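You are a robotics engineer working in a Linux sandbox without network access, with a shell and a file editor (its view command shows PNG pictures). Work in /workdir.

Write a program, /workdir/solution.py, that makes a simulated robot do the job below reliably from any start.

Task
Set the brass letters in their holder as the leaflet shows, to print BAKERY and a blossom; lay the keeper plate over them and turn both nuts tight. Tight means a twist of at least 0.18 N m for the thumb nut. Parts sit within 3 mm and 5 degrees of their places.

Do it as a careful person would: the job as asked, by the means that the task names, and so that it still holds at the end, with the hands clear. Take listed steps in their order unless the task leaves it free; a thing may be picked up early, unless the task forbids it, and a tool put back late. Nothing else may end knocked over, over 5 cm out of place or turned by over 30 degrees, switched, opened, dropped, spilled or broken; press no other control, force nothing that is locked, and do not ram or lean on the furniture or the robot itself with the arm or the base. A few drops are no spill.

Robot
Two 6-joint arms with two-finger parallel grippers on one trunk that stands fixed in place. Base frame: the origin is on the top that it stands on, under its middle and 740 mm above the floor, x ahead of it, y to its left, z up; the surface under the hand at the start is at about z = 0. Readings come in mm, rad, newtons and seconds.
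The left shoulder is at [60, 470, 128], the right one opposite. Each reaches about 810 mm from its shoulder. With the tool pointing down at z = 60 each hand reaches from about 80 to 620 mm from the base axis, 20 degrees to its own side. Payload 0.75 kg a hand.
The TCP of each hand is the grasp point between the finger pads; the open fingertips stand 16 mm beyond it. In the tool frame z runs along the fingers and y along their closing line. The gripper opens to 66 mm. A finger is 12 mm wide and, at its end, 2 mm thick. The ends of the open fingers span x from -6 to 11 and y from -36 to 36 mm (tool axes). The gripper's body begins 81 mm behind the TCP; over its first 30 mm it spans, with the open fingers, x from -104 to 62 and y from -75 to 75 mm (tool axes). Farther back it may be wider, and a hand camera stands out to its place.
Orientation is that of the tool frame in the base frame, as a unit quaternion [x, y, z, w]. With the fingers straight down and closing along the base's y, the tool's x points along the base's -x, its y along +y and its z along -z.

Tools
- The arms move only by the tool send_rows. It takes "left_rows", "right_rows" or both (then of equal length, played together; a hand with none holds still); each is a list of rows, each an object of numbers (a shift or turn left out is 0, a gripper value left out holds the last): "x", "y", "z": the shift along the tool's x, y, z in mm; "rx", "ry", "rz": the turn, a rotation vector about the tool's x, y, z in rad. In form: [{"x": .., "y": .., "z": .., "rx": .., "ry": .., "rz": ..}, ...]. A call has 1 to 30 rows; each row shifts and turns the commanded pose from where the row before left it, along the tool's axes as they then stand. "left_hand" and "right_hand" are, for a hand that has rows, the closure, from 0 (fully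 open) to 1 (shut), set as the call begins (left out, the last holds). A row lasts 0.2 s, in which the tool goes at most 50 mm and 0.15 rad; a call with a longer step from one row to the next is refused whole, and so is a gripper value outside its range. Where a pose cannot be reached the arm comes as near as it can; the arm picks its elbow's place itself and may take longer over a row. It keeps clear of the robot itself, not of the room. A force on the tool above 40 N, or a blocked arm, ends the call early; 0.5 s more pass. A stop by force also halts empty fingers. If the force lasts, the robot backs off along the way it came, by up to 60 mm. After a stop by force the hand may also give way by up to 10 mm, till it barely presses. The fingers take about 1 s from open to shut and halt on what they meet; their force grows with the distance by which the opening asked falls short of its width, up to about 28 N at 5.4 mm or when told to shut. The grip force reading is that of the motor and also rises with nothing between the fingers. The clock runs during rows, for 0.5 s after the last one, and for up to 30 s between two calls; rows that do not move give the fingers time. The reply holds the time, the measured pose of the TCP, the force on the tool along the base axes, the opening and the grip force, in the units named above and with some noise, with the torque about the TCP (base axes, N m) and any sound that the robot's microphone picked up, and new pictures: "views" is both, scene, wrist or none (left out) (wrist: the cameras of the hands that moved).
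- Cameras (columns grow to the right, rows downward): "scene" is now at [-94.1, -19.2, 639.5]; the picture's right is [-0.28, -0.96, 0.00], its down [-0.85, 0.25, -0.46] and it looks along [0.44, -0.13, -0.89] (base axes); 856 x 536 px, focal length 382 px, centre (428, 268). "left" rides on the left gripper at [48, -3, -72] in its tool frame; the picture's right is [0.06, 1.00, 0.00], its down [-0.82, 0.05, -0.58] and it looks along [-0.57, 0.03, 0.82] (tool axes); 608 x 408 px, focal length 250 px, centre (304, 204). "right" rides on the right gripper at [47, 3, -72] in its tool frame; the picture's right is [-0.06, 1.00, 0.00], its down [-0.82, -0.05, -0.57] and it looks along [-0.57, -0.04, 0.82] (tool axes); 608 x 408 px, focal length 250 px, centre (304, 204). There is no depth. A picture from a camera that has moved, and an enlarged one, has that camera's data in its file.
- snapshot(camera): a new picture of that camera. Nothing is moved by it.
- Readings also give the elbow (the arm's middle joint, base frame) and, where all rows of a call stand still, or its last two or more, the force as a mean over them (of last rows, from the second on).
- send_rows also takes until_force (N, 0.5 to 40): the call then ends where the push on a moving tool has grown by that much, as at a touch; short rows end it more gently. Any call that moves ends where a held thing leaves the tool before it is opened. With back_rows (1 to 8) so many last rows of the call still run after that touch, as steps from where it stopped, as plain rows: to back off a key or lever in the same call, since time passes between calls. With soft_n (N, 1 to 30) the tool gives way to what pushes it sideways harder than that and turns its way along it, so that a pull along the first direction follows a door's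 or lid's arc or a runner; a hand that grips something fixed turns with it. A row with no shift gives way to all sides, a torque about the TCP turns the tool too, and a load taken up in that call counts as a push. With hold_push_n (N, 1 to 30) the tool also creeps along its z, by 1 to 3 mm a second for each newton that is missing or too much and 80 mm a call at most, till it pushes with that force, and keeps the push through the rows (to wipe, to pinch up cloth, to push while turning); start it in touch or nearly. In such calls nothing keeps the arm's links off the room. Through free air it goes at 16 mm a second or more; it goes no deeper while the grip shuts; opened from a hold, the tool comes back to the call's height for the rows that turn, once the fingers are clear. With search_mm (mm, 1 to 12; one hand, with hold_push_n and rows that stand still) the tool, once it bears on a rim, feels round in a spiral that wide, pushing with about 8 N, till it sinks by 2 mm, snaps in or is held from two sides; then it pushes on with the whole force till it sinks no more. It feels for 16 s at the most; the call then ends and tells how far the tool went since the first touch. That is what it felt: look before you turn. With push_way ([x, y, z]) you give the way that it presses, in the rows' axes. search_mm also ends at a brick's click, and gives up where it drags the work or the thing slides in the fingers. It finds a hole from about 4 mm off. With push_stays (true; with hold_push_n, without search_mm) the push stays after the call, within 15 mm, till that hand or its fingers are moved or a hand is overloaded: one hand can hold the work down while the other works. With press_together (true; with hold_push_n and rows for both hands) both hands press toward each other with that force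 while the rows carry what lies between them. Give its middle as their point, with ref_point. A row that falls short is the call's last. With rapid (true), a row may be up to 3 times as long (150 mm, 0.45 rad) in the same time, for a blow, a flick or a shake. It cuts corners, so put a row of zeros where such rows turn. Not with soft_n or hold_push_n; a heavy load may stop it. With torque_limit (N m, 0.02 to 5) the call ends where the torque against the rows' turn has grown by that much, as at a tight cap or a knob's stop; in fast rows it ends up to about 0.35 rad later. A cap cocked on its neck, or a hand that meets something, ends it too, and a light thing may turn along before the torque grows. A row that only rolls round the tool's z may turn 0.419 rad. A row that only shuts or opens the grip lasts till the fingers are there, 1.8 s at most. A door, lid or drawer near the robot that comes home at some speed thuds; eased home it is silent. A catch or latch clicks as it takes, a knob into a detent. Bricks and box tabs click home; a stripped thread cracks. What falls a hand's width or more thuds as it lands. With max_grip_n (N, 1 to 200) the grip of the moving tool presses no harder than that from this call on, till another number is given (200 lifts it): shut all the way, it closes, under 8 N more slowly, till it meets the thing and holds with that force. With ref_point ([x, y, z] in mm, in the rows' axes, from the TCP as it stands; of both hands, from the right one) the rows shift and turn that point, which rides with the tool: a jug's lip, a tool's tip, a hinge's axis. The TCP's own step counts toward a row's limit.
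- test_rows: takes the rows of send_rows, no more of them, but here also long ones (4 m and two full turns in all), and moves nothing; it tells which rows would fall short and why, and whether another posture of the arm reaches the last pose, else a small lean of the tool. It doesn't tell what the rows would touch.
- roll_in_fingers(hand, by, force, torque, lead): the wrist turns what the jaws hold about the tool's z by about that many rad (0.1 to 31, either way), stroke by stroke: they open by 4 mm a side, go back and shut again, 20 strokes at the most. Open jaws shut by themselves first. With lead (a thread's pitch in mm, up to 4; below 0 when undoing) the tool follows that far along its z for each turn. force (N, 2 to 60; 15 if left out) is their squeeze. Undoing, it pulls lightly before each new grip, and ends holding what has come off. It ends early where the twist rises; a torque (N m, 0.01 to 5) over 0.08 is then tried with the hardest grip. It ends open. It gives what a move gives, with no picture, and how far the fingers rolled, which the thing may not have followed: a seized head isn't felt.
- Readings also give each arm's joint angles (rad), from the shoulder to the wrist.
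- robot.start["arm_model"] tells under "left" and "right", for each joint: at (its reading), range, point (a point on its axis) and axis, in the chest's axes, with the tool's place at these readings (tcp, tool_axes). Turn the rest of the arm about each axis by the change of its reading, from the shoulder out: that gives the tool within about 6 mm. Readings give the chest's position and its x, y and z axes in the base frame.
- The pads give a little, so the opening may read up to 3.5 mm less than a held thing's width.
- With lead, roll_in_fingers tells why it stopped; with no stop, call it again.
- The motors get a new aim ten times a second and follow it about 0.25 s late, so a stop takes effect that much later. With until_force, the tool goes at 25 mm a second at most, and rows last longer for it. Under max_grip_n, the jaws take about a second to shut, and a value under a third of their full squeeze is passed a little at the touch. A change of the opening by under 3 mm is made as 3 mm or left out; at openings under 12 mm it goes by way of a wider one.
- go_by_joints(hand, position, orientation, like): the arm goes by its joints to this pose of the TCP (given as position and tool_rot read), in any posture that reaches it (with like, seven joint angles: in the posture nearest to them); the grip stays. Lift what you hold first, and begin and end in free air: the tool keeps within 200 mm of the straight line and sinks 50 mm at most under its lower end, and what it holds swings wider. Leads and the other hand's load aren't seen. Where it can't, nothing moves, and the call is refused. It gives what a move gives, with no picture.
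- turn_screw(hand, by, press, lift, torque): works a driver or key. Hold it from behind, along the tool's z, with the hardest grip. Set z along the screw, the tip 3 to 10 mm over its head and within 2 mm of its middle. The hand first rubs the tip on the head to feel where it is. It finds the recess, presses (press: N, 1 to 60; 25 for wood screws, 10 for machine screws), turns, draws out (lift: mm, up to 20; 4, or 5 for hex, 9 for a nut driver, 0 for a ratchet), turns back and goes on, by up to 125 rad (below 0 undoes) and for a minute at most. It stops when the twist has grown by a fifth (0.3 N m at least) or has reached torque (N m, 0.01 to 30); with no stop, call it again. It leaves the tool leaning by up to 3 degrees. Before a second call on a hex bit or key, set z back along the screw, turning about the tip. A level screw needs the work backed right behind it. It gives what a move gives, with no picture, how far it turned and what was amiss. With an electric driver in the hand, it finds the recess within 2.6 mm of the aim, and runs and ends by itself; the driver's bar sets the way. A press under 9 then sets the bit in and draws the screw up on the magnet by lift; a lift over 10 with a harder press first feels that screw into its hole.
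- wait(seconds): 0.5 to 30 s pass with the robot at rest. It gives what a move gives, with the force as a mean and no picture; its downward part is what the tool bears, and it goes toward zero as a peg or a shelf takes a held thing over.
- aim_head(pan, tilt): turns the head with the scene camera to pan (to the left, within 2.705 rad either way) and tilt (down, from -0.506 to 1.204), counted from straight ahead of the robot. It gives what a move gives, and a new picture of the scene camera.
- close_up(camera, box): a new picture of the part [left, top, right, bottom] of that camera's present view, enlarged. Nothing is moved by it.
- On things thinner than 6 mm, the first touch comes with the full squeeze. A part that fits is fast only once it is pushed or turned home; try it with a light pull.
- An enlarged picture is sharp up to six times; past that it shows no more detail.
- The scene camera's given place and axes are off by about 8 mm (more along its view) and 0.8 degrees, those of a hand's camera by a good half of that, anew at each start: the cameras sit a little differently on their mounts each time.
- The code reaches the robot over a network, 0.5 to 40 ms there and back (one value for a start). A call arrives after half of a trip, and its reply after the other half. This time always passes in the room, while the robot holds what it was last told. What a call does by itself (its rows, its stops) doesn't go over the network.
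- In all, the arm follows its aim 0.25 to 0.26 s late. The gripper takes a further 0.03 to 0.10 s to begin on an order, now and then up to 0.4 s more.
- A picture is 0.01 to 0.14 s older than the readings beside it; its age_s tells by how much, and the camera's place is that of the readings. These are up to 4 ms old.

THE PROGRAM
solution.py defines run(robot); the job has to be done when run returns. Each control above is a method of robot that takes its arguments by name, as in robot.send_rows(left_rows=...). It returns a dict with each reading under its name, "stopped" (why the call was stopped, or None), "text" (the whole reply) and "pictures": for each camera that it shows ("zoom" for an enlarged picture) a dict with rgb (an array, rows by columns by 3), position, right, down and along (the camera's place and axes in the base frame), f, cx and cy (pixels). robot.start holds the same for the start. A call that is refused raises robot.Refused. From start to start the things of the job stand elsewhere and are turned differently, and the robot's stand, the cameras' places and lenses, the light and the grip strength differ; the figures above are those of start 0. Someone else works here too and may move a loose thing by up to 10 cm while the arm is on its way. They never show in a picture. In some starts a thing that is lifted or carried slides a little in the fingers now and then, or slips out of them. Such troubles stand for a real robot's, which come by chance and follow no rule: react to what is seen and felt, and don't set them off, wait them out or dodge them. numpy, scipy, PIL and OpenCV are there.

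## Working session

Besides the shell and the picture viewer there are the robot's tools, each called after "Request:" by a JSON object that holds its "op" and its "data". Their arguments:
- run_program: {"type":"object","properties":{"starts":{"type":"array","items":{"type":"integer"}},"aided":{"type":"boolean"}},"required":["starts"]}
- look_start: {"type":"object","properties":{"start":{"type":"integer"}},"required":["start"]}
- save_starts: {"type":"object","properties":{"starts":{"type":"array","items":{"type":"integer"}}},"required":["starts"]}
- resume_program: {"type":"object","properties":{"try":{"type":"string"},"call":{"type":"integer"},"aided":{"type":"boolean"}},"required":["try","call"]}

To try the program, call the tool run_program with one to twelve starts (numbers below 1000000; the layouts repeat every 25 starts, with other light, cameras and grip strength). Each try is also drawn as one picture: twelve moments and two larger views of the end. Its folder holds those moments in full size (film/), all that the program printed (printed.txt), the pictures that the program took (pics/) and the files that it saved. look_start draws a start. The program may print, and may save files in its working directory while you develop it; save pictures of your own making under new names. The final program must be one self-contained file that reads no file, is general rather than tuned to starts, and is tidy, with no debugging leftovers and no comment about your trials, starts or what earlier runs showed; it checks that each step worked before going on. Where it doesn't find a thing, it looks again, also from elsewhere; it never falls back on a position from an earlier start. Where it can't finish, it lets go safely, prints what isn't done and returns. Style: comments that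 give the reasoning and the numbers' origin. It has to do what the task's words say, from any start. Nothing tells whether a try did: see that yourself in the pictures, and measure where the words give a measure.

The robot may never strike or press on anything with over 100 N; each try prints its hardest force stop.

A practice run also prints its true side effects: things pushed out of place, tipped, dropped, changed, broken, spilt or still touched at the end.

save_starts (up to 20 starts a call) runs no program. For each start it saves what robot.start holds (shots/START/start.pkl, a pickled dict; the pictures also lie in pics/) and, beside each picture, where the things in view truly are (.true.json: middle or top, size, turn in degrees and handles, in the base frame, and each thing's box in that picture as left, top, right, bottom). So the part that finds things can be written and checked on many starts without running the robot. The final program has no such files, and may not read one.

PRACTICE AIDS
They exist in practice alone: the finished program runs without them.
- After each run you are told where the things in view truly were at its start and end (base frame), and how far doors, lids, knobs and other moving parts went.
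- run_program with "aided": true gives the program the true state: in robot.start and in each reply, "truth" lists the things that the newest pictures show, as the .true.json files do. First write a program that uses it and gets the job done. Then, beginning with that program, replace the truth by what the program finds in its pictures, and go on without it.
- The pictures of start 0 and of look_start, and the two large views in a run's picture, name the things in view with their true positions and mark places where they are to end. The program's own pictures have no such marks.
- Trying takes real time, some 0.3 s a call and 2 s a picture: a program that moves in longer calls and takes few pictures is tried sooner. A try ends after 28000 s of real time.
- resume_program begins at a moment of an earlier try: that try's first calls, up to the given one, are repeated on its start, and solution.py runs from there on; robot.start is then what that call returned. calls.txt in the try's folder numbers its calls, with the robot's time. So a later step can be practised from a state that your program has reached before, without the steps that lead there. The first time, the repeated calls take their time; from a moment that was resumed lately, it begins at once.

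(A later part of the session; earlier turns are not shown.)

```bash
cd /workdir; cat src/p4_scene.py src/p5_arm.py
```

```text
# ---------------------------------------------------------------------------
# The survey with the head camera
# ---------------------------------------------------------------------------

class Trouble(Exception):
    """A check failed: let go safely, look at the table again and carry on."""


class Link:
    """The robot, with its newest readings."""

    def __init__(self, robot):
        self.robot, self.readings = robot, dict(robot.start)

    def call(self, name, **arguments):
        reply = getattr(self.robot, name)(**arguments)
        self.readings.update(reply)
        return reply

    def close_up(self, camera, whole, point, zoom):
        """An enlarged view round a point; whole is that camera's plain view."""
        full = np.array([whole.width, whole.height])
        corner = np.clip(whole.project(point) - full / zoom / 2, 0, full - full / zoom)
        box = [float(v) for v in (*corner, *(corner + full / zoom))]
        return View(self.call("close_up", camera=camera, box=box)["pictures"]["zoom"], whole.T)


class Thing:
    """Something loose: its part (None if unknown), its pose, and where its blob showed."""

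    def __init__(self, part, T, blob):
        self.part, self.T, self.blob = part, T, blob


# The robot's own base plates and mast foot, by which the camera's mounting is corrected.
RIM = np.array([(-55, 415.5, 0), (-28, 415.5, 0), (18, 369.4, 0), (104, 369.4, 0), (166, 432.8, 0), (166, 520, 0)])
PLATES = np.r_[edge(RIM[::-1], DARK, 3, closed=False), edge(RIM * (1, -1, 1), DARK, 3, closed=False)]
MAST_FOOT = edge(oval(50, 50, 41, 32)[np.arange(-10, 11)], GREY_ON_TABLE, 3, closed=False)
LEAFLET_FOOT = edge([(210, 0, 0), (-210, 0, 0)], BRIGHT, 3, closed=False)
ACROSS = turn(z=-np.pi / 2)             # x to the robot's right, y ahead
LEVEL = [10, 10, 1e-3, 1e-5, 1e-5, 0.1]  # spread of a fit for what lies flat at a known height


def fan(half_angle, step):
    return np.radians(np.arange(-half_angle, half_angle + step / 2, step))


def slot(seated, part):
    """Where the next block belongs in the holder: hard against its neighbour."""
    end = seated[-1][1][0, 3] - seated[-1][0].half[0] if seated else POCKET[0]
    return shift(end - part.half[0], 0, -DEPTH)


class Scene:
    def __init__(self, link):
        self.link = link
        self.view = self.correction = self.holder = self.leaflet = self.rest = self.keeper = self.cover = None
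        self.loose, self.seated, self.nuts, self.covered = [], [], {}, False

    def survey(self, pan, tilt):
        view = self.view = View(self.link.call("aim_head", pan=pan, tilt=tilt)["pictures"]["scene"])
        if self.correction is None:
            self.correction = self.calibrate(view)
        view.T = view.T @ self.correction
        if self.holder is None:
            middle = shift(250, -60) @ ACROSS
            self.leaflet = search(view, LEAFLET_FOOT, middle @ shift(y=150), (260, 150), 0.4, fan(35, 1))[0]
            holder, score = search(view, HOLDER.mark, middle @ shift(z=HOLDER_TOP), (260, 220), 0.4, fan(88, 2))
            if score < 0.6:
                raise Trouble("the holder is not in sight")
            self.holder = holder
        self.find_keeper()
        self.inspect_holder()
        self.find_loose()

    @staticmethod
    def calibrate(view):
        # The plates are 740 mm apart, so an error in the camera's height has to be searched for too.
        guesses = [search(view, PLATES, shift(z=z), 35, 0.4, fan(3, 0.5))[0] for z in range(-30, 31, 10)]
        # Fitted in the camera's own axes, in which its mounting errors are given.
        edges, spread = placed(inv(view.T), np.r_[PLATES, MAST_FOOT]), [8, 8, 12, 0.015, 0.015, 0.015]
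        T, quality = max((fit(view, edges, T @ view.T, spread, 6, prior=view.T) for T in guesses), key=lambda f: f[1])
        if quality < 0.6:
            raise Trouble("the robot's base is not in sight")
        return inv(T) @ view.T

    def zoom(self, T, zoom):
        return self.link.close_up("scene", self.view, T[:3, 3], zoom)

    def seen_at(self, T, z):
        """Where the thing is that shows at T, if its height is z."""
        return pose(self.view.at_height(self.view.project(T[:3, 3]), z), T[:3, :3])

    def inspect_holder(self):
        """Which blocks are set, and whether keeper and nuts are on."""
        view = self.zoom(self.holder, 1600 / self.view.f)  # takes in some 350 mm
        self.holder = fit(view, HOLDER.mark, self.holder, LEVEL, 3)[0]
        if self.keeper is None or apart(self.keeper, self.holder) > 30:
            self.holder, self.covered = fit(view, HOLDER.edges, self.holder, LEVEL, 0.7)[0], False
        else:
            # A keeper that rides on the blocks would show 5 mm too far ahead.
            self.keeper = fit(view, KEEPER.edges, self.seen_at(self.keeper, HOLDER_TOP), LEVEL, 3)[0]
            self.cover = inv(self.holder) @ self.keeper
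            self.covered = norm(carry(self.keeper, KEEPER.body) - carry(self.holder, KEEPER.body), axis=1).max() < 3
        self.seated = []
        for part in LINE:
            T, score = search(view, part.mark, self.holder @ slot(self.seated, part), (6, 4), 2, fan(4, 2))
            T = inv(self.holder) @ fit(view, part.mark, T, LEVEL, 0.5)[0]
            # The camera looks in at a slant, so a block that stands proud shows too far ahead.
            if score < 0.65 or abs(T[1, 3]) > 1.6:
                break
            self.seated.append((part, T))
        self.nuts = {}
        for x in (STUD, -STUD) if self.covered else ():
            # Slide the outline up the stud to the height at which it fits best.
            found = [search(view, SET_NUT.mark, self.holder @ shift(x, 0, z), 1.5, 2, [0]) for z in range(4, 16, 2)]
            T, score = max(found, key=lambda f: f[1])
            if score > 0.55:
                self.nuts[x] = fit(view, SET_NUT.mark, T, [0.05, 0.05, 5, 1e-5, 1e-5, 1e-5], 0.7,
                                   prior=self.holder @ shift(x, 0, THICK))[0]

    def find_keeper(self):
        start = shift(250, -60, REST_TOP) @ ACROSS
        T = search(self.view, KEEPER.mark, start, (330, 220), 0.4, fan(88, 2))[0]
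        view = self.zoom(T, 1600 / self.view.f)
        T, score = search(view, KEEPER.mark, T, 20, 1.2, fan(3, 0.5))
        self.keeper = None
        if score > 0.35:
            # It lies on its rest, the holder or the table. Its length in the picture tells which.
            self.keeper = max((fit(view, KEEPER.edges, self.seen_at(T, z), LEVEL, 1.5)
                               for z in (REST_TOP, HOLDER_TOP, 0)), key=lambda f: f[1])[0]
        if self.rest is None and self.keeper is not None and apart(self.keeper, self.holder) > 30:
            self.rest = self.keeper

    def blobs(self):
        """Places where something of a block's size differs from the table in colour."""
        view, plane, half, scale = self.view, shift(185, -60, 10), (300, 480), 0.5
        hue = cv2.GaussianBlur(view.log[..., [0, 2]] - view.log[..., [1]], (0, 0), 0.8)
        table = np.median(view.flat(hue, shift(180), (180, 330), 0.2).reshape(-1, 2), 0)
        known = [carry(self.holder, np.r_[oblong(*HOLDER.half, -HOLDER_TOP), oblong(*HOLDER.half, -10)])]
        known += [carry(self.keeper, KEEPER.body)] if self.keeper is not None else []
        known += [carry(self.rest, oblong(75, 28, -5))] if self.rest is not None else []
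        odd = (norm(hue - table, axis=2) > 0.2) & (view.cover(known) == 0)
        odd = view.flat(odd.astype(np.float32), plane, half, scale)
        spot = cv2.GaussianBlur(odd, (0, 0), 6 * scale) - cv2.GaussianBlur(odd, (0, 0), 18 * scale)
        peaks = np.argwhere((spot == cv2.dilate(spot, np.ones((13, 13)))) & (spot > 0.38))
        return [shift(*(plane[:2, 3] + peak[::-1] / scale - half)) for peak in peaks]

    def find_loose(self):
        before, self.loose = self.loose, []
        for blob in self.blobs():
            same = [thing for thing in before if apart(thing.blob, blob) < 5]
            self.loose.append(same[0] if same else Thing(*self.identify(blob), blob))

    def identify(self, blob):
        view = self.zoom(blob @ shift(z=10), 6)
        T, score = search(view, NUT.mark, blob, 14, 2, [0])
        if score > 0.5:
            return NUT, fit(view, NUT.edges, T, LEVEL, 0.7)[0]
        found = [(*search(view, part.mark, blob, 14, 2, fan(177, 6)), part) for part in BLOCKS.values()]
        # Weighted by length, or F would fit on every E and P on every R.
        T, score, part = max(found, key=lambda f: f[1] * np.sqrt(len(f[2].mark)))
        # The blossom looks the same every 60 degrees; its block doesn't.
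        spins = fan(60, 60) if part is BLOCKS["blossom"] else [0]
        T, quality = max((fit(view, part.edges, T @ turn(z=a), LEVEL, 0.7) for a in spins), key=lambda f: f[1])
        return (part, T) if score > 0.7 and quality > 0.6 else (None, blob)

    def obstacles(self, but=None):
        """Boxes (pose of the middle, half sides) with the room to be left round each."""
        boxes = [(shift(z=350), (0, 0, 350), 33 + 6), (shift(), (0, 0, 0), 66)]  # the mast and its foot
        boxes += [(shift(*shoulder[:2], 60), (0, 0, 60), 85) for shoulder in SHOULDERS.values()]
        # The leaflet is 420 x 282 and leans back by 20 degrees.
        boxes.append((self.leaflet @ turn(x=-0.35) @ shift(0, 20, 141), (210, 20, 141), 15))
        boxes.append((self.holder @ shift(z=-15), (*HOLDER.half, 8), 3))
        boxes.append((self.holder, (PLATE[0], 26, RELIEF - DEPTH), 3))
        if self.rest is not None and but is not KEEPER:
            boxes.append((self.rest @ shift(z=-7), (75, 28, 7), 3))
        if self.keeper is not None and but is not KEEPER:
            boxes.append((self.keeper, (*PLATE, THICK), 3))
        for thing in self.loose:
            if thing is not but:
                part = thing.part or BLOCKS["K"]
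                boxes.append((thing.T, (*part.half, part.top), 2))
        return boxes
# ---------------------------------------------------------------------------
# The arms
# ---------------------------------------------------------------------------

# Links, as in robot.start["arm_model"].
SHOULDERS = {"left": np.array([60, 470, 128.2]), "right": np.array([60, -470, 128.2])}
UPPER_ARM, FOREARM, HAND = np.array([60.0, 0.0, 300.0]), 300.0, 199.7
STRETCH = 585.0                         # from shoulder to wrist, with the elbow still a little bent
OPEN, TIP = 66.0, 16.0                  # the widest opening; fingertips beyond the TCP
PAD = 4.3                               # the pads' middle along the tool's x
DOWN = turn(x=np.pi)                    # the tool upright, its x along a part's x
CRUISE = 90.0                           # TCP height at which a load clears all on the table

# A finger as its camera sees it, measured from its pad: outline, and a body round it.
FINGER_OUTLINE = np.array([(13.2, 15, -9.5), (8.9, 0.4, 16.3), (-0.2, -0.4, 14.3), (-11.2, 3, -8)])
FINGER = np.array([(x, y, z) for xs, ys, z in (((-0.5, 9), (0, 2), 16), ((-12, 13.2), (0, 15), -9),
                                               ((-25, 20), (4, 40), -45)) for x in xs for y in ys])
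# The gripper's body from above: rail, camera and the overhang behind.
BODY_OUTLINE = [(25, 75), (57, 20), (57, -20), (25, -75), (-25, -75), (-104, -12), (-104, 12), (-25, 75)]
GRIPPER = np.concatenate([edge([(x, y, z) for x, y in BODY_OUTLINE], ANY, 12)[:, 0] for z in (-78, -115)])


def forward(side, q):
    upper, fore = turn(z=q[0]) @ turn(y=q[1]), turn(z=q[0]) @ turn(y=q[1] + q[2])
    wrist = SHOULDERS[side] + carry(upper, UPPER_ARM) + FOREARM * fore[:3, 2]
    return shift(*wrist) @ fore @ turn(z=q[3]) @ turn(y=q[4]) @ turn(z=q[5]) @ shift(z=HAND)


def backward(side, T):
    """The six joint angles for a tool pose, elbow up."""
    wrist = T[:3, 3] - HAND * T[:3, 2] - SHOULDERS[side]
    d, a, b = norm(wrist), norm(UPPER_ARM), FOREARM
    line, waist = np.arccos(wrist[2] / d), np.arctan2(wrist[1], wrist[0])
    upper = line - np.arccos(min(1, (a * a + d * d - b * b) / (2 * a * d))) - np.arctan2(UPPER_ARM[0], UPPER_ARM[2])
    fore = line + np.arccos(min(1, (b * b + d * d - a * a) / (2 * b * d)))
    M = (turn(z=waist) @ turn(y=fore)).T @ T
    return np.array([waist, upper, fore - upper, np.arctan2(M[1, 2], M[0, 2]),
                     np.arccos(M[2, 2]), np.arctan2(M[2, 1], -M[2, 0])])


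def leeway(side, T):
    """How far (mm, a rad counting as 60) the arm is from its full stretch and its joints' limits."""
    q = backward(side, T)
    stretch = norm(T[:3, 3] - HAND * T[:3, 2] - SHOULDERS[side])
    return min(STRETCH - stretch, 60 * min(3.0 - q[2], 1.2 - abs(q[3]), q[4] - 0.35, 2.1 - q[4], 2.9 - abs(q[5])))


def fingers(opening):
    one = FINGER + (0, opening / 2, 0)
    return one, one * (1, -1, 1)


def room(points, boxes):
    """The least distance from the points to the boxes, beyond what each wants left free."""
    return min(norm(np.maximum(np.abs(carry(inv(T), points)) - half, 0), axis=1).min() - free
               for T, half, free in boxes)


class Arm:
    def __init__(self, link, side):
        self.link, self.side = link, side
        self.aim = self.reading()       # the commanded pose
        self.lead = np.zeros(6)         # of the aim over the reading, since the last settle()
        self.leads = []                 # the same for each settle() at this place
        self.error = np.zeros(3)        # from where the survey put a part to where the hand found it
        self.bias = np.eye(3)           # from the tool's attitude as read to the true one
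        self.eye = View(link.call("snapshot", camera=side)["pictures"][side])
        self.mount = inv(self.aim) @ self.eye.T
        self.load = self.grip = None    # the part in the hand, and its pose in the tool's axes

    def reading(self):
        readings = self.link.readings
        return pose(readings[self.side + "_position"], Rotation.from_quat(readings[self.side + "_tool_rot"]).as_matrix())

    @property
    def tool(self):
        T = self.reading()
        return pose(T[:3, 3], self.bias @ T[:3, :3])

    @property
    def held(self):
        return self.tool @ self.grip

    @property
    def opening(self):
        return self.link.readings[self.side + "_gripper_width"]

    @property
    def lift(self):
        """The force with which the hand pulls upward."""
        return -self.link.readings[self.side + "_ft_force"][2]

    @property
    def wrist(self):
        return self.link.readings[self.side + "_joint angles"][6]

    def aim_for(self, T):
        return pose(T[:3, 3] + self.lead[:3], turn(*self.lead[3:])[:3, :3] @ self.bias.T @ T[:3, :3])

    def rows(self, aims, stride, sweep=0.14):
        rows, last = [], self.aim
        for aim in aims:
            n = int(max(norm((aim - last)[:3, 3]) / stride, norm(rotvec(inv(last) @ aim)) / sweep)) + 1
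            for k in range(n):
                step = inv(blend(last, aim, k / n)) @ blend(last, aim, (k + 1) / n)
                rows.append(dict(zip(("x", "y", "z", "rx", "ry", "rz"), map(float, (*step[:3, 3], *rotvec(step))))))
            last = aim
        return rows

    def send(self, rows, **options):
        """Play the rows; True if the torque limit ended them. Any other early end is trouble."""
        for k in range(0, len(rows), 30):
            reply = self.link.call("send_rows", **{self.side + "_rows": rows[k:k + 30]}, **options)
            why = reply["stopped"] or ("out of reach" if "out of reach" in reply["text"] else None)
            if why:
                self.aim = self.reading()
                if "torque grew" in why:
                    return True
                if "left the tool" in why:
                    self.load = None
                raise Trouble(f"the {self.side} arm didn't get there: {why}")
        return False

    def command(self, aims, stride, **options):
        self.send(self.rows(aims, stride), **options)
        self.aim = aims[-1]

    def move(self, path, stride=30):
        self.command([self.aim_for(T) for T in path], stride)

    def settle(self, T):
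        """Come to T so that it repeats to half a millimetre. Friction leaves each joint
        up to 0.011 rad short of its aim, so all six back off and come in from one side."""
        if self.leads:
            self.lead = np.mean(self.leads[-4:], 0)
        aim = self.aim_for(T)
        q = backward(self.side, aim)
        back = backward(self.side, raised(aim, 18)) - q
        # The waist swings away from the mast, and the forearm's roll undoes most of that.
        away = np.sign(np.cross(aim[:3, 3] - SHOULDERS[self.side], aim[:3, 3])[2])
        back[[0, 1, 3, 5]] = 0.018 * away, min(back[1], -0.032), -0.035 * away, 0.04
        self.command([forward(self.side, q + back * s) for s in (1, 1, 0.6, 0.3, 0.1, 0, 0)], 20)
        now = self.reading()
        self.lead = np.r_[(self.aim - now)[:3, 3], rotvec(self.aim @ inv(now))]
        self.leads.append(self.lead)

    def set_opening(self, opening):
        self.command([self.aim] * 6, 1, **{self.side + "_hand": float(np.clip(1 - opening / OPEN, 0, 1))})

    def roll(self, angle, step, torque=None, about=0.0):
        """Turn clockwise about the tool's z, or a parallel at x = about; True if this torque (N m) ended it."""
        n = int(abs(angle) / step) + 1
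        options = {"torque_limit": torque} if torque else {}
        options.update({"ref_point": [about, 0.0, 0.0]} if about else {})
        stopped = self.send([{"rz": float(angle / n)}] * n, **options)
        if not stopped:
            self.aim = self.aim @ shift(about) @ turn(z=angle) @ shift(-about)
        return stopped

    def look(self, point, zoom):
        self.eye.T = self.tool @ self.mount
        return self.link.close_up(self.side, self.eye, point, zoom)

    def hidden(self, view, load=True):
        """Mask of what the fingers and their load hide."""
        bodies = [carry(self.tool, finger) for finger in fingers(self.opening)]
        if load and self.load is not None:
            bodies += [carry(self.held, body) for body in self.load.solids]
        return view.cover(bodies)

    def level(self, T, facing=None):
        """T is truly level and, if given, has this heading: the rest is the error of the tool's reading."""
        fix = turn(z=0 if facing is None else wrap(facing - heading(T))) @ turn(*np.cross(T[:3, 2], UP))
        self.bias = fix[:3, :3] @ self.bias
        tcp = shift(*self.tool[:3, 3])
        return tcp @ fix @ inv(tcp) @ T

    def calibrate(self):
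        """The camera sits some 4 mm off its given place: find it from the open fingers."""
        self.set_opening(OPEN)
        view, tool = self.look(carry(self.tool, (4, 0, 10)), 2.1), self.tool
        one = FINGER_OUTLINE + (0, self.opening / 2, 0)
        edges = np.concatenate([edge(line, DARK, step, (0, 0, 0), closed=False)
                                for k, step in enumerate((1, 0.4, 1))
                                for line in (one[k:k + 2][::-1], one[k:k + 2] * (1, -1, 1))])
        T, quality = max((fit(view, edges, tool @ shift(x, y), [4, 4, 5, 0.007, 0.007, 0.007], 1.5, prior=tool)
                          for x in (-4, 0, 4) for y in (-4, 0, 4)), key=lambda f: f[1])
        self.mount = inv(T) @ tool @ self.mount
        return quality

    def route(self, goal, leaflet):
        """The way to the goal: up, out into the open, round the mast, in and down."""
        def clear(T):
            p = T[:3, 3].copy()
            p[2] = max(p[2], CRUISE)
            # The gripper sweeps 106 mm as it turns; the leaflet's face is 55 mm back at its height.
            x, y, _ = carry(inv(leaflet), p)
            p -= leaflet[:3, 1] * np.clip(min(y + 80, 340 - abs(x)), 0, None)
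            for _ in range(10):
                for centre, radius in ((SHOULDERS[self.side][:2], 210), (np.zeros(2), 165)):
                    p[:2] = centre + (p[:2] - centre) * max(1, radius / norm(p[:2] - centre))
                wrist = p - HAND * T[:3, 2] - SHOULDERS[self.side]
                p[:2] -= wrist[:2] * max(0, 1 - np.sqrt((STRETCH - 10) ** 2 - wrist[2] ** 2) / norm(wrist[:2]))
            return pose(p, T[:3, :3])

        def facing(T):
            return turn(z=np.arctan2(*(T[:2, 3] - SHOULDERS[self.side][:2])[::-1]))

        start = self.tool
        a, b = clear(start), clear(goal)
        # The wrist can't roll through its stop, where the tool's x faces away from the shoulder.
        rolls = [(heading(T @ DOWN) - heading(facing(T))) % (2 * np.pi) for T in (a, b)]
        leans = [turn(z=-heading(T @ DOWN)) @ pose(R=T[:3, :3]) for T in (a, b)]
        middle = []
        for s in np.linspace(0, 1, 2 + int(max(apart(a, b) / 40, abs(rolls[1] - rolls[0]) / 0.14))):
            at = shift(*(a + (b - a) * s)[:3, 3])
            middle.append(clear(at @ facing(at) @ turn(z=rolls[0] + (rolls[1] - rolls[0]) * s) @ blend(*leans, s)))
        return [raised(start, a[2, 3] - start[2, 3]), *middle, raised(goal, b[2, 3] - goal[2, 3]), goal]

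    def reaches(self, goal, leaflet, play):
        """Ask the robot, which guards its own body, about the way there and play mm round the goal."""
        path = self.route(goal, leaflet)
        path = path[1:-3:len(path) // 20 + 1] + path[-3:]
        path += [shift(x * play, y * play, -play / 2) @ goal @ turn(z=(x + y) * play / 140)
                 for x, y in ((1, 0), (0, 1), (-1, 0), (0, -1))]
        rows = self.rows([self.aim_for(T) for T in path], 4000, np.pi)
        return "fall short" not in self.link.call("test_rows", **{self.side + "_rows": rows})["text"]
```

```bash
cd /workdir; cat src/p6_job.py
```

```text
# ---------------------------------------------------------------------------
# The job
# ---------------------------------------------------------------------------

SPARE = 7.0                             # gap at each finger as it comes down or lets go
TILTED = [8, 8, 8, 0.05, 0.05, 0.05]    # spread of a fit in a hand's picture
HEAD_POSES = [(-0.05, 1.2), (0.6, 1.2), (-0.7, 1.2), (0.0, 0.9)]  # the first shows the whole table
LEANS = (0, 0.25, -0.25, 0.5, -0.5, 0.75, -0.75)  # of the tool, to get in beside a shoulder or the mast
TIGHT = 0.18                            # N m, as the task asks
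FIRST_TURN = 1.2                        # a third of it already takes a nut into its thread
PITCH = 1.0                             # of the M6 thread


def grasp(part, spin=0, lean=0.0, middle=None):
    """The tool's pose in a part's axes, spun by some degrees and leaning about the closing line."""
    # Fingertips: on a block 3 mm over its foot, so that they clear the holder; on the keeper
    # just below its underside; on a nut clear of the keeper.
    height = (-2.0 if part is KEEPER else 3.5 if part.round else FOOT_TOP + 3.3) + 4 * abs(np.sin(lean))
    # A nut that is spun has to lie near the axis that the wrist rolls about.
    middle = middle or (1.5 if part.round and lean == 0 else PAD)
    return shift(z=height) @ turn(z=np.radians(spin)) @ turn(y=lean) @ DOWN @ shift(-middle, 0, -TIP)


def span(part, hold):
    """The part's width between the fingers."""
    return 2 * (part.grip[1] if part.round else np.abs(hold[:2, 1]) @ part.grip)


def room_for(arm, T, opening, boxes):
    """The room (mm) that arm and hand have to spare at the tool pose T; below 0 there is none."""
    reach = min(leeway(arm.side, T), leeway(arm.side, raised(T, CRUISE - T[2, 3])))
    if reach < 0:
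        return reach - 100
    tips = [f[:4] + (f[4:8] - f[:4]) * s for f in fingers(opening) for s in (0, 0.3, 0.6, 1)]
    return min(reach, room(carry(T, np.concatenate([GRIPPER, *tips])), boxes))


def room_to_take(arm, part, T, hold, boxes):
    return room_for(arm, T @ hold, span(part, hold) + 2 * SPARE, boxes)


class Job:
    def __init__(self, robot):
        self.link = Link(robot)
        self.left, self.right = Arm(self.link, "left"), Arm(self.link, "right")
        self.scene = Scene(self.link)
        self.tight = set()
        self.misses = collections.Counter()  # ways of taking a thing that were tried in vain

    # ----- getting about

    def travel(self, arm, goal):
        leaflet = shift(400) @ ACROSS if self.scene.leaflet is None else self.scene.leaflet
        arm.move(arm.route(goal, leaflet))
        arm.leads = []

    def park(self, arm):
        """Out to the side, where the hand hides nothing from the head camera."""
        goal = shift(270, SHOULDERS[arm.side][1], 220) @ turn(z=np.pi) @ DOWN
        if apart(arm.tool, goal) > 20:
            self.travel(arm, goal)

    # ----- taking and putting down

    def sight(self, arm, part, T, first):
        """The part's pose near T, as the hand's camera sees it."""
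        view = arm.look(carry(T, (0, 0, part.top)), 1.0 if part is KEEPER else 2.5)
        if first:
            T = search(view, part.mark, T, 18, 1.5, [0] if part.round else fan(9, 1.5))[0]
        T, quality = fit(view, part.edges, T, part.spread, 1.5, arm.hidden(view))
        if quality < 0.5 or tilt(T) > 0.15:
            raise Trouble(f"the {part.name} is not where it was")
        return arm.level(T)

    def reach(self, arm, part, T, hold):
        """Bring the open fingers down beside the part; returns its pose as the hand sees it."""
        above = part.top + 5 - carry(hold, (0, 0, TIP))[2]
        self.travel(arm, raised(T @ hold, above + 25))
        arm.set_opening(span(part, hold) + 2 * SPARE)
        arm.settle(raised(T @ hold, above + 20))
        surveyed, T = T, self.sight(arm, part, T, True)
        arm.error = (T - surveyed)[:3, 3]
        # Two pictures have to agree, or someone is just moving it.
        for _ in range(6):
            arm.settle(raised(T @ hold, above))
            before, T = T, self.sight(arm, part, T, False)
            if apart(before, T) < 2.5 and apart(arm.tool, T @ hold) < 1.5:
                break
        else:
            raise Trouble(f"the hand doesn't come to rest over the {part.name}")
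        arm.move([T @ hold], 8)
        if arm.tool[2, 3] > (T @ hold)[2, 3] + 3:
            raise Trouble(f"the fingers didn't get down beside the {part.name}")
        return T

    def pick(self, arm, part, T, hold):
        T = self.reach(arm, part, T, hold)
        arm.set_opening(0)
        # A block that is taken askew either stays so or turns square to the pads.
        skew = 0 if part.round else (heading(hold @ DOWN) + np.pi / 4) % (np.pi / 2) - np.pi / 4
        miss, skew = min((abs(span(part, turn(z=-a) @ hold) - 1.2 - arm.opening), a) for a in (0, skew))
        if miss > 3.3:                  # the pads give, so the opening reads up to 3.5 mm less than the width
            raise Trouble(f"the fingers missed the {part.name}")
        T = T @ turn(z=skew)
        arm.load, arm.grip = part, inv(arm.tool) @ T
        arm.grip[1, 3] = 0
        arm.move([raised(arm.tool, 55)], 15)
        self.check_grip(arm)

    def check_grip(self, arm, view=None, down=False):
        """Measure anew how the load sits in the fingers: it may have slid."""
        part = arm.load
        if arm.opening < 2 * min(part.grip) - 6:
            arm.load = None
            raise Trouble(f"the {part.name} slipped out of the fingers")
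        if part is KEEPER:
            view = arm.look(carry(arm.tool, (-40, 0, TIP)), 2.0)  # only its far end tells its place lengthwise
        view = view or arm.look(carry(arm.tool, (4, 0, 10)), 2.5)
        # Of a block in the holder only the top shows, and it can only have been pushed up.
        edges, spread = (part.mark, [0.05, 0.3, 4, 1e-4, 1e-4, 0.01]) if down else (part.edges, part.spread)
        before, hidden = arm.held, arm.hidden(view, False)
        T, quality = fit(view, edges, before, spread, 1.5, hidden)
        if quality < 0.6 and not down:
            slid = [before @ shift(x, 0, z) @ turn(y=a) for x in (-4, 0, 4) for z in (0, -4) for a in fan(8, 8)]
            T, quality = max((fit(view, edges, guess, spread, 1.5, hidden) for guess in slid), key=lambda f: f[1])
        if quality < 0.45:
            raise Trouble(f"the {part.name} sits badly in the fingers")
        arm.grip = inv(arm.tool) @ T

    def let_go(self, arm):
        arm.set_opening(arm.opening + 2 * SPARE)
        arm.load = None
        arm.move([raised(arm.tool, 45)], 15)

    def put_down(self, arm, T):
        goal = shift(*arm.error) @ T @ inv(arm.grip)
        self.travel(arm, raised(goal, 40))
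        arm.settle(raised(goal, 14))
        # The table's height is known only to some millimetres: go down till the hand stays behind.
        for depth in range(-8, 15, 3):
            arm.move([raised(goal, -depth)], 8)
            if arm.tool[2, 3] > goal[2, 3] - depth + 3:
                break
        self.let_go(arm)

    def free_spot(self, arm, part, hold, boxes):
        """A clear place where this hand can put the part and the right hand can take it well."""
        def spare(S):
            mine = room_to_take(arm, part, S, hold, boxes)
            return mine if mine < 0 else min(mine, room_to_take(self.right, part, S, grasp(part), boxes))

        spots = [shift(x, y) for x in range(60, 380, 15) for y in range(-375, 120, 15)]
        spots = [S @ turn(z=k * np.pi / 2) for S in spots for k in range(-1, 3)
                 if leeway(arm.side, S @ turn(z=np.pi) @ hold) > -60 and room(carry(S, oval(20, 20, 5)), boxes) > 3]
        spots.sort(key=lambda S: apart(S, shift(200, -100)) / 100 - min(spare(S), 25))
        return next((S for S in spots[:12] if spare(S) > 2 and arm.reaches(S @ hold, self.scene.leaflet, 6)
                     and self.right.reaches(S @ grasp(part), self.scene.leaflet, 6)), None)

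    def ways(self, thing, boxes):
        """The ways of taking a thing that leave room, the plainest first."""
        part, found = thing.part, []
        for arm, spin, lean in itertools.product((self.right, self.left), range(0, 360, 15), LEANS):
            T, hold = thing.T @ turn(z=np.radians(spin - spin % part.period)), grasp(part, spin % part.period, lean)
            spare = room_to_take(arm, part, T, hold, boxes)
            if spare > 0:
                # Only the upright right hand, square to the thing, can go on to set it.
                direct = arm is self.right and lean == 0 and spin % part.period == 0
                skew = abs((spin % part.period + 45) % 90 - 45)
                key = (arm.side, spin, lean, *np.round(thing.blob[:2, 3] / 20))
                cost = 15 * (not direct) + 12 * abs(lean) + skew / 2 + 10 * self.misses[key] - min(spare, 6)
                found.append((cost + abs(wrap(heading(T @ hold @ DOWN) + np.pi / 2)) / 2, key, arm, T, hold, direct))
        return [way[1:] for way in sorted(found, key=lambda way: way[0])]

    def fetch(self, thing):
        """Get the thing into the right hand; False if it first had to be put within its reach."""
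        part, boxes = thing.part, self.scene.obstacles(thing)
        self.scene.loose.remove(thing)
        for play, (key, arm, T, hold, direct) in itertools.product((7, 2), self.ways(thing, boxes)[:50]):
            if not arm.reaches(T @ hold, self.scene.leaflet, play):
                continue
            spot = None if direct else self.free_spot(arm, part, hold, boxes)
            if direct or spot is not None:
                self.misses[key] += 1
                self.pick(arm, part, T, hold)
                self.misses.clear()
                if not direct:
                    self.put_down(arm, spot)
                return direct
        raise Trouble(f"no hand can get at the {part.name}")

    # ----- blocks and keeper

    def sight_holder(self, arm, view, holder, first):
        """The holder's pose from its own edges and the glyphs that are set."""
        seated, hidden = self.scene.seated, arm.hidden(view)
        glyphs = [placed(T, part.mark) for part, T in seated]
        if first and seated:
            holder = search(view, np.concatenate(glyphs), holder, 18, 1.5, fan(6, 1))[0]
        elif first:
            holder = search(view, HOLDER.mark[HOLDER.mark[:, 0, 0] > 40], holder, 18, 0.8, fan(6, 1))[0]
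            holder = fit(view, HOLDER.mark, holder, TILTED, 2.5, hidden)[0]
        edges = placed(self.scene.cover, KEEPER.edges) if self.scene.covered else HOLDER.edges
        edges = edges[view.shows(carry(holder, edges[:, 0]))]
        behind = view.cover([carry(holder @ T, solid) for part, T in seated for solid in part.solids])
        edges = edges[behind[tuple(view.project(carry(holder, edges[:, 0]))[:, ::-1].astype(int).T)] == 0]
        # The arm's tilt error hardly changes over a short way, and one picture tells it only to a degree.
        spread, slack = (TILTED, 2) if first else ([3, 3, 3, 0.003, 0.003, 0.02], 1.2)
        holder, quality = fit(view, np.concatenate([edges, *glyphs]), holder, spread, slack, hidden)
        if quality < 0.4:
            raise Trouble("the hand's camera doesn't make out the holder")
        return arm.level(holder, heading(self.scene.holder))

    def observe(self, arm, holder, first=False, down=False):
        """Load and holder from one picture, so that the arm's errors drop out."""
        view = arm.look(carry(arm.tool, (14, 0, 20)), 1.0 if first else 2.0)
        self.check_grip(arm, None if first else view, down)
        return self.sight_holder(arm, view, holder, first)

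    def approach(self, arm, place):
        """Carry the load to this place in the holder's axes; returns the holder as the hand sees it."""
        goal = self.scene.holder @ place @ inv(arm.grip)
        self.travel(arm, raised(goal, 10))
        arm.settle(goal)
        return self.observe(arm, self.scene.holder, True)

    def align(self, arm, holder, place, tolerance):
        """Correct until all corners of the load are within the tolerance (along, across) of this place."""
        corners = arm.load.body
        for _ in range(8):
            arm.settle(holder @ place @ inv(arm.grip))
            holder = self.observe(arm, holder)
            if (np.abs(carry(inv(holder @ place) @ arm.held, corners) - corners)[:, :2] < tolerance).all():
                break
        return holder

    def set_block(self, thing):
        if not self.fetch(thing):
            return
        arm, place = self.right, slot(self.scene.seated, thing.part)

        def tool_at(x, z):
            return holder @ place @ shift(x, 0, z) @ inv(arm.grip)

        # An empty holder is known by its end, which shows only from further along.
        holder = self.approach(arm, place @ shift(0 if self.scene.seated else 40, 0, RELIEF + 14))
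        for _ in range(4):
            # The whole row has 1.5 mm of play. So each block comes down beside its neighbour and
            # closes up as it sinks; the last has to lean on it before it meets the rim.
            holder = self.align(arm, holder, place @ shift(-2.5, 0, RELIEF + 4), (1.5, 0.8))
            gap = 0 if thing.part is LINE[-1] else 1
            arm.move([tool_at(-2.5, RELIEF - 3), tool_at(-gap, DEPTH + 1), tool_at(1, 0), tool_at(1, -2)], 4)
            holder = self.observe(arm, holder, down=True)
            if (inv(holder @ place) @ arm.held)[2, 3] < DEPTH / 2.5:
                return self.let_go(arm)
            # Up and away from the neighbour, so as not to drag it along.
            arm.move([tool_at(-5, 6), tool_at(-5, RELIEF + 14)], 10)
        raise Trouble(f"the {thing.part.name} doesn't go home")

    def sink_keeper(self, arm, holder, goal):
        """Lower the keeper over the blocks; True if both its ends got past their faces."""
        def ends():
            return carry(inv(self.observe(arm, holder)) @ arm.held, [(WINDOW[0], 0, 0), (-WINDOW[0], 0, 0)])[:, 2]

        # In short stages: pressed onto the blocks with 10 N it would twist out of the fingers.
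        for z in (10, 7, 4):
            arm.move([raised(goal, z)], 4)
            if arm.tool[2, 3] > goal[2, 3] + z + 2.5:
                break
        right, left = ends()
        if abs(right - left) > 4:
            # One end hangs on its block. The other is on its stud, which limits a push lengthwise.
            push = shift(*holder[:3, 0] * 12 * np.sign(right - left))
            arm.move([raised(goal, 4), push @ raised(goal, 4), raised(goal, 4)], 4)
            right, left = ends()
        return max(right, left) < FACE - DEPTH - 3.5

    def lay_keeper(self):
        if self.scene.keeper is None:
            raise Trouble("the keeper is not in sight")
        arm = self.right
        # Should it lie on the table, the fingertips have to stay above that.
        self.pick(arm, KEEPER, self.scene.keeper, raised(grasp(KEEPER), 3 * (self.scene.keeper[2, 3] < 4)))
        # Its window clears the row by 1.2 mm at the sides and 1.7 mm at the ends: aim at the row itself.
        (first, A), (last, B) = self.scene.seated[0], self.scene.seated[-1]
        slope, y = np.polyfit(*np.array([T[:2, 3] for _, T in self.scene.seated]).T, 1)
        place = shift((A[0, 3] + first.half[0] + B[0, 3] - last.half[0]) / 2, y) @ turn(z=slope)
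        place = place @ turn(z=-0.007)  # the wrist's roll creeps on by so much while the hand sinks
        holder = self.approach(arm, raised(place, RELIEF - DEPTH + 13))
        for _ in range(6):
            holder = self.align(arm, holder, raised(place, RELIEF - DEPTH + 3), (0.9, 1.0))
            goal = holder @ place @ inv(arm.grip)
            if self.sink_keeper(arm, holder, goal):
                arm.move([raised(goal, 2)], 4)
                return self.let_go(arm)
            arm.move([raised(goal, RELIEF + 10)], 10)
        raise Trouble("the keeper doesn't go home")

    # ----- the nuts

    def sweep(self, arm, x):
        """The headings, first and last, between which the hand can turn a nut on this stud."""
        stud = shift(*carry(self.scene.holder, (x, 0, THICK)))
        outward = np.arctan2(*(stud[:2, 3] - SHOULDERS[arm.side][:2])[::-1])
        tall = [box for box in self.scene.obstacles() if box[1][2] > 50]
        runs = itertools.groupby(outward - np.arange(0.4, 5.9, 0.1),
                                 lambda a: room_for(arm, stud @ turn(z=a) @ grasp(NUT), OPEN, tall) > 0)
        headings = max((list(run) for free, run in runs if free), key=len)
        return headings[0], headings[-1]

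    def sight_stud(self, arm, holder, x):
        """The place of a stud's tip in the holder's axes, as this hand sees both."""
        view = arm.look(carry(holder, (x, 0, STUD_TOP)), 4)
        T, quality = max((fit(view, STUD_TIP, holder @ shift(x + a, b), LEVEL, 0.5)
                          for a in np.arange(-4.5, 5, 1.5) for b in (-1.5, 0, 1.5)), key=lambda f: f[1])
        if quality < 0.58:
            raise Trouble("the stud's tip is not in sight")
        return shift(*carry(inv(holder) @ T, (0, 0, STUD_TOP)))

    def catches(self, arm, holder, tip):
        """Lower the nut on the stud and turn it a little; True if it then stands a light pull."""
        def height():
            return (inv(self.observe(arm, holder) @ tip) @ arm.held)[2, 3]

        # It sinks by 1.1 mm to the thread; the rest of the way presses it there with some 8 N.
        arm.move([holder @ tip @ shift(z=-2.7) @ inv(arm.grip)], 3)
        axis = shift(*arm.held[:3, 3])
        arm.command([axis @ turn(z=-a) @ inv(axis) @ arm.aim for a in np.arange(0.1, FIRST_TURN, 0.1)], 3)
        before, down, level = height(), arm.aim, arm.tool[2, 3]
        # The first 8 mm or so of a lift only take up the joints' friction, which reads as 4 N.
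        for lift in range(8, 25, 2):
            arm.command([raised(down, lift)], 4)
            if arm.tool[2, 3] > level + 2.5 or arm.lift > 9:
                break
        caught = height() < min(before + 1.2, 0.5)
        arm.command([raised(down, 2 if caught else 30)], 6)
        return caught

    def start_nut(self, thing, x):
        """Set a nut on its stud and give it a first turn, so that it stays there."""
        if not self.fetch(thing):
            return
        arm = self.right
        first, last = self.sweep(arm, x)
        facing = turn(z=np.clip(-np.pi / 2, last + FIRST_TURN, first) - heading(self.scene.holder))
        # First from where the glyphs show; then from beside the stud, which the nut would hide.
        holder = self.approach(arm, shift(x - np.sign(x) * 30, 0, STUD_TOP + 18) @ facing)
        arm.settle(holder @ shift(x, 0, STUD_TOP + 10) @ facing @ shift(-17) @ inv(arm.grip))
        holder = self.observe(arm, holder)
        tip = self.sight_stud(arm, holder, x) @ facing
        # The chamfer takes the nut from 1.2 mm off; if it didn't, try round about.
        for aside in ((0.4, 0), (0.4, 0), (1.6, 0), (-0.8, 0), (0.4, 1.2), (0.4, -1.2)):
            holder = self.align(arm, holder, tip @ shift(*aside, 3), (0.5, 0.5))
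            if self.catches(arm, holder, tip @ shift(*aside)):
                return self.let_go(arm)
            if tilt(DOWN @ arm.grip) > 0.1:
                raise Trouble("the nut has tilted in the fingers")
        raise Trouble("the nut doesn't catch its thread")

    def grip_nut(self, arm):
        arm.set_opening(0)
        if not 2 * NUT_RADIUS - 4 < arm.opening < 2 * NUT_RADIUS + 2:
            raise Trouble("the fingers missed the nut")

    def run_down(self, arm, T, sweep):
        """Spin the nut at T down to the keeper, in strokes of this angle; returns where it then is."""
        hold = grasp(SET_NUT)
        T = self.reach(arm, SET_NUT, T, hold)
        start = arm.wrist
        for _ in range(int(9 * 2 * np.pi / sweep) + 2):  # 7 mm of thread, and some to spare
            self.grip_nut(arm)
            seated = arm.roll(sweep - (arm.wrist - start), 0.2, TIGHT * 0.8)
            sunk = PITCH * (arm.wrist - start) / (2 * np.pi)
            if seated:
                self.let_go(arm)
                return raised(T, -sunk)
            self.tight.clear()          # the keeper may settle, so the other nut is tried again
            arm.set_opening(2 * NUT_RADIUS + 2 * SPARE)
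            arm.roll(start - arm.wrist, 0.4)
            arm.command([raised(arm.aim, -sunk)], 5)
            # Fingertips that sank onto the keeper would rub there and feign a tight nut.
            T = self.sight(arm, SET_NUT, raised(T, -sunk), False)
            if apart(arm.tool, T @ hold) > 3 or not -2.5 < (arm.tool - T @ hold)[2, 3] < 1.5:
                arm.move([raised(arm.tool, 30)], 15)
                T = self.reach(arm, SET_NUT, T, hold)
        raise Trouble("the nut doesn't come down")

    def tighten(self, x):
        arm = self.right
        first, last = self.sweep(arm, x)
        T = self.run_down(arm, shift(*self.scene.nuts[x][:3, 3]) @ turn(z=first), first - last)
        # The last twist: slowly, and on the middle of the pads, where they slip only at some 0.35 N m.
        # The stop on torque leaves the joints' friction out. A weak grip gets a smaller margin.
        for margin in (1.6, 1.4, 1.25, 1.1):
            T = self.reach(arm, SET_NUT, T, grasp(SET_NUT, middle=PAD))
            self.grip_nut(arm)
            tight = arm.roll(0.6, 0.02, margin * TIGHT, PAD)
            self.let_go(arm)
            if tight:
                return self.tight.add(x)
        raise Trouble("the nut doesn't get tight")

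    # ----- the whole

    def undone(self):
        scene = self.scene
        steps = [f"set the {part.name}" for part in LINE[len(scene.seated):]]
        steps += [] if scene.covered else ["lay the keeper on"]
        for x, side in ((STUD, "right"), (-STUD, "left")):
            # A nut that is down shows 5 mm over the holder, one that is just started 12 mm.
            down = x in scene.nuts and scene.nuts[x][2, 3] < HOLDER_TOP + 9
            steps += [] if down and x in self.tight else [f"tighten the {side} nut"]
        return steps

    def find(self, part):
        found = [thing for thing in self.scene.loose if thing.part is part]
        if not found:
            raise Trouble(f"the {part.name} is not in sight")
        return min(found, key=lambda thing: thing.T[1, 3])

    def step(self):
        """Do the first thing that the survey shows to be undone."""
        scene = self.scene
        x = STUD if "tighten the right nut" in self.undone() else -STUD
        if len(scene.seated) < len(LINE):
            self.set_block(self.find(LINE[len(scene.seated)]))
        elif not scene.covered:
            self.lay_keeper()
        elif x in scene.nuts:
            self.tighten(x)
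        else:
            self.start_nut(self.find(NUT), x)

    def withdraw(self, arm):
        """Put down what the hand still holds, and park it."""
        if arm.load is not None and arm.opening > 10:
            arm.move([raised(arm.tool, 35)], 15)
            spot = self.scene.rest if arm.load is KEEPER else self.free_spot(
                arm, arm.load, inv(arm.grip), self.scene.obstacles())
            self.put_down(arm, spot)
        elif arm.tool[2, 3] < CRUISE:
            self.let_go(arm)
        arm.load = None
        self.park(arm)

    def run(self):
        for arm in (self.left, self.right):
            self.park(arm)
            arm.calibrate()
        rounds = collections.Counter()  # by the steps that are left
        while max(rounds.values(), default=0) < 10:
            try:
                for arm in (self.left, self.right):
                    self.withdraw(arm)
                self.scene.survey(*HEAD_POSES[0])
                if not self.undone():
                    return print("Done.")
                self.step()
            except (Trouble, self.link.robot.Refused) as trouble:
                print(f"Trying again: {trouble}.")
            rounds[tuple(self.undone())] += 1
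        for arm in (self.left, self.right):
            with contextlib.suppress(Trouble, self.link.robot.Refused):
                self.withdraw(arm)
        print("Not done: " + ", ".join(self.undone()))


def run(robot):
    Job(robot).run()
```

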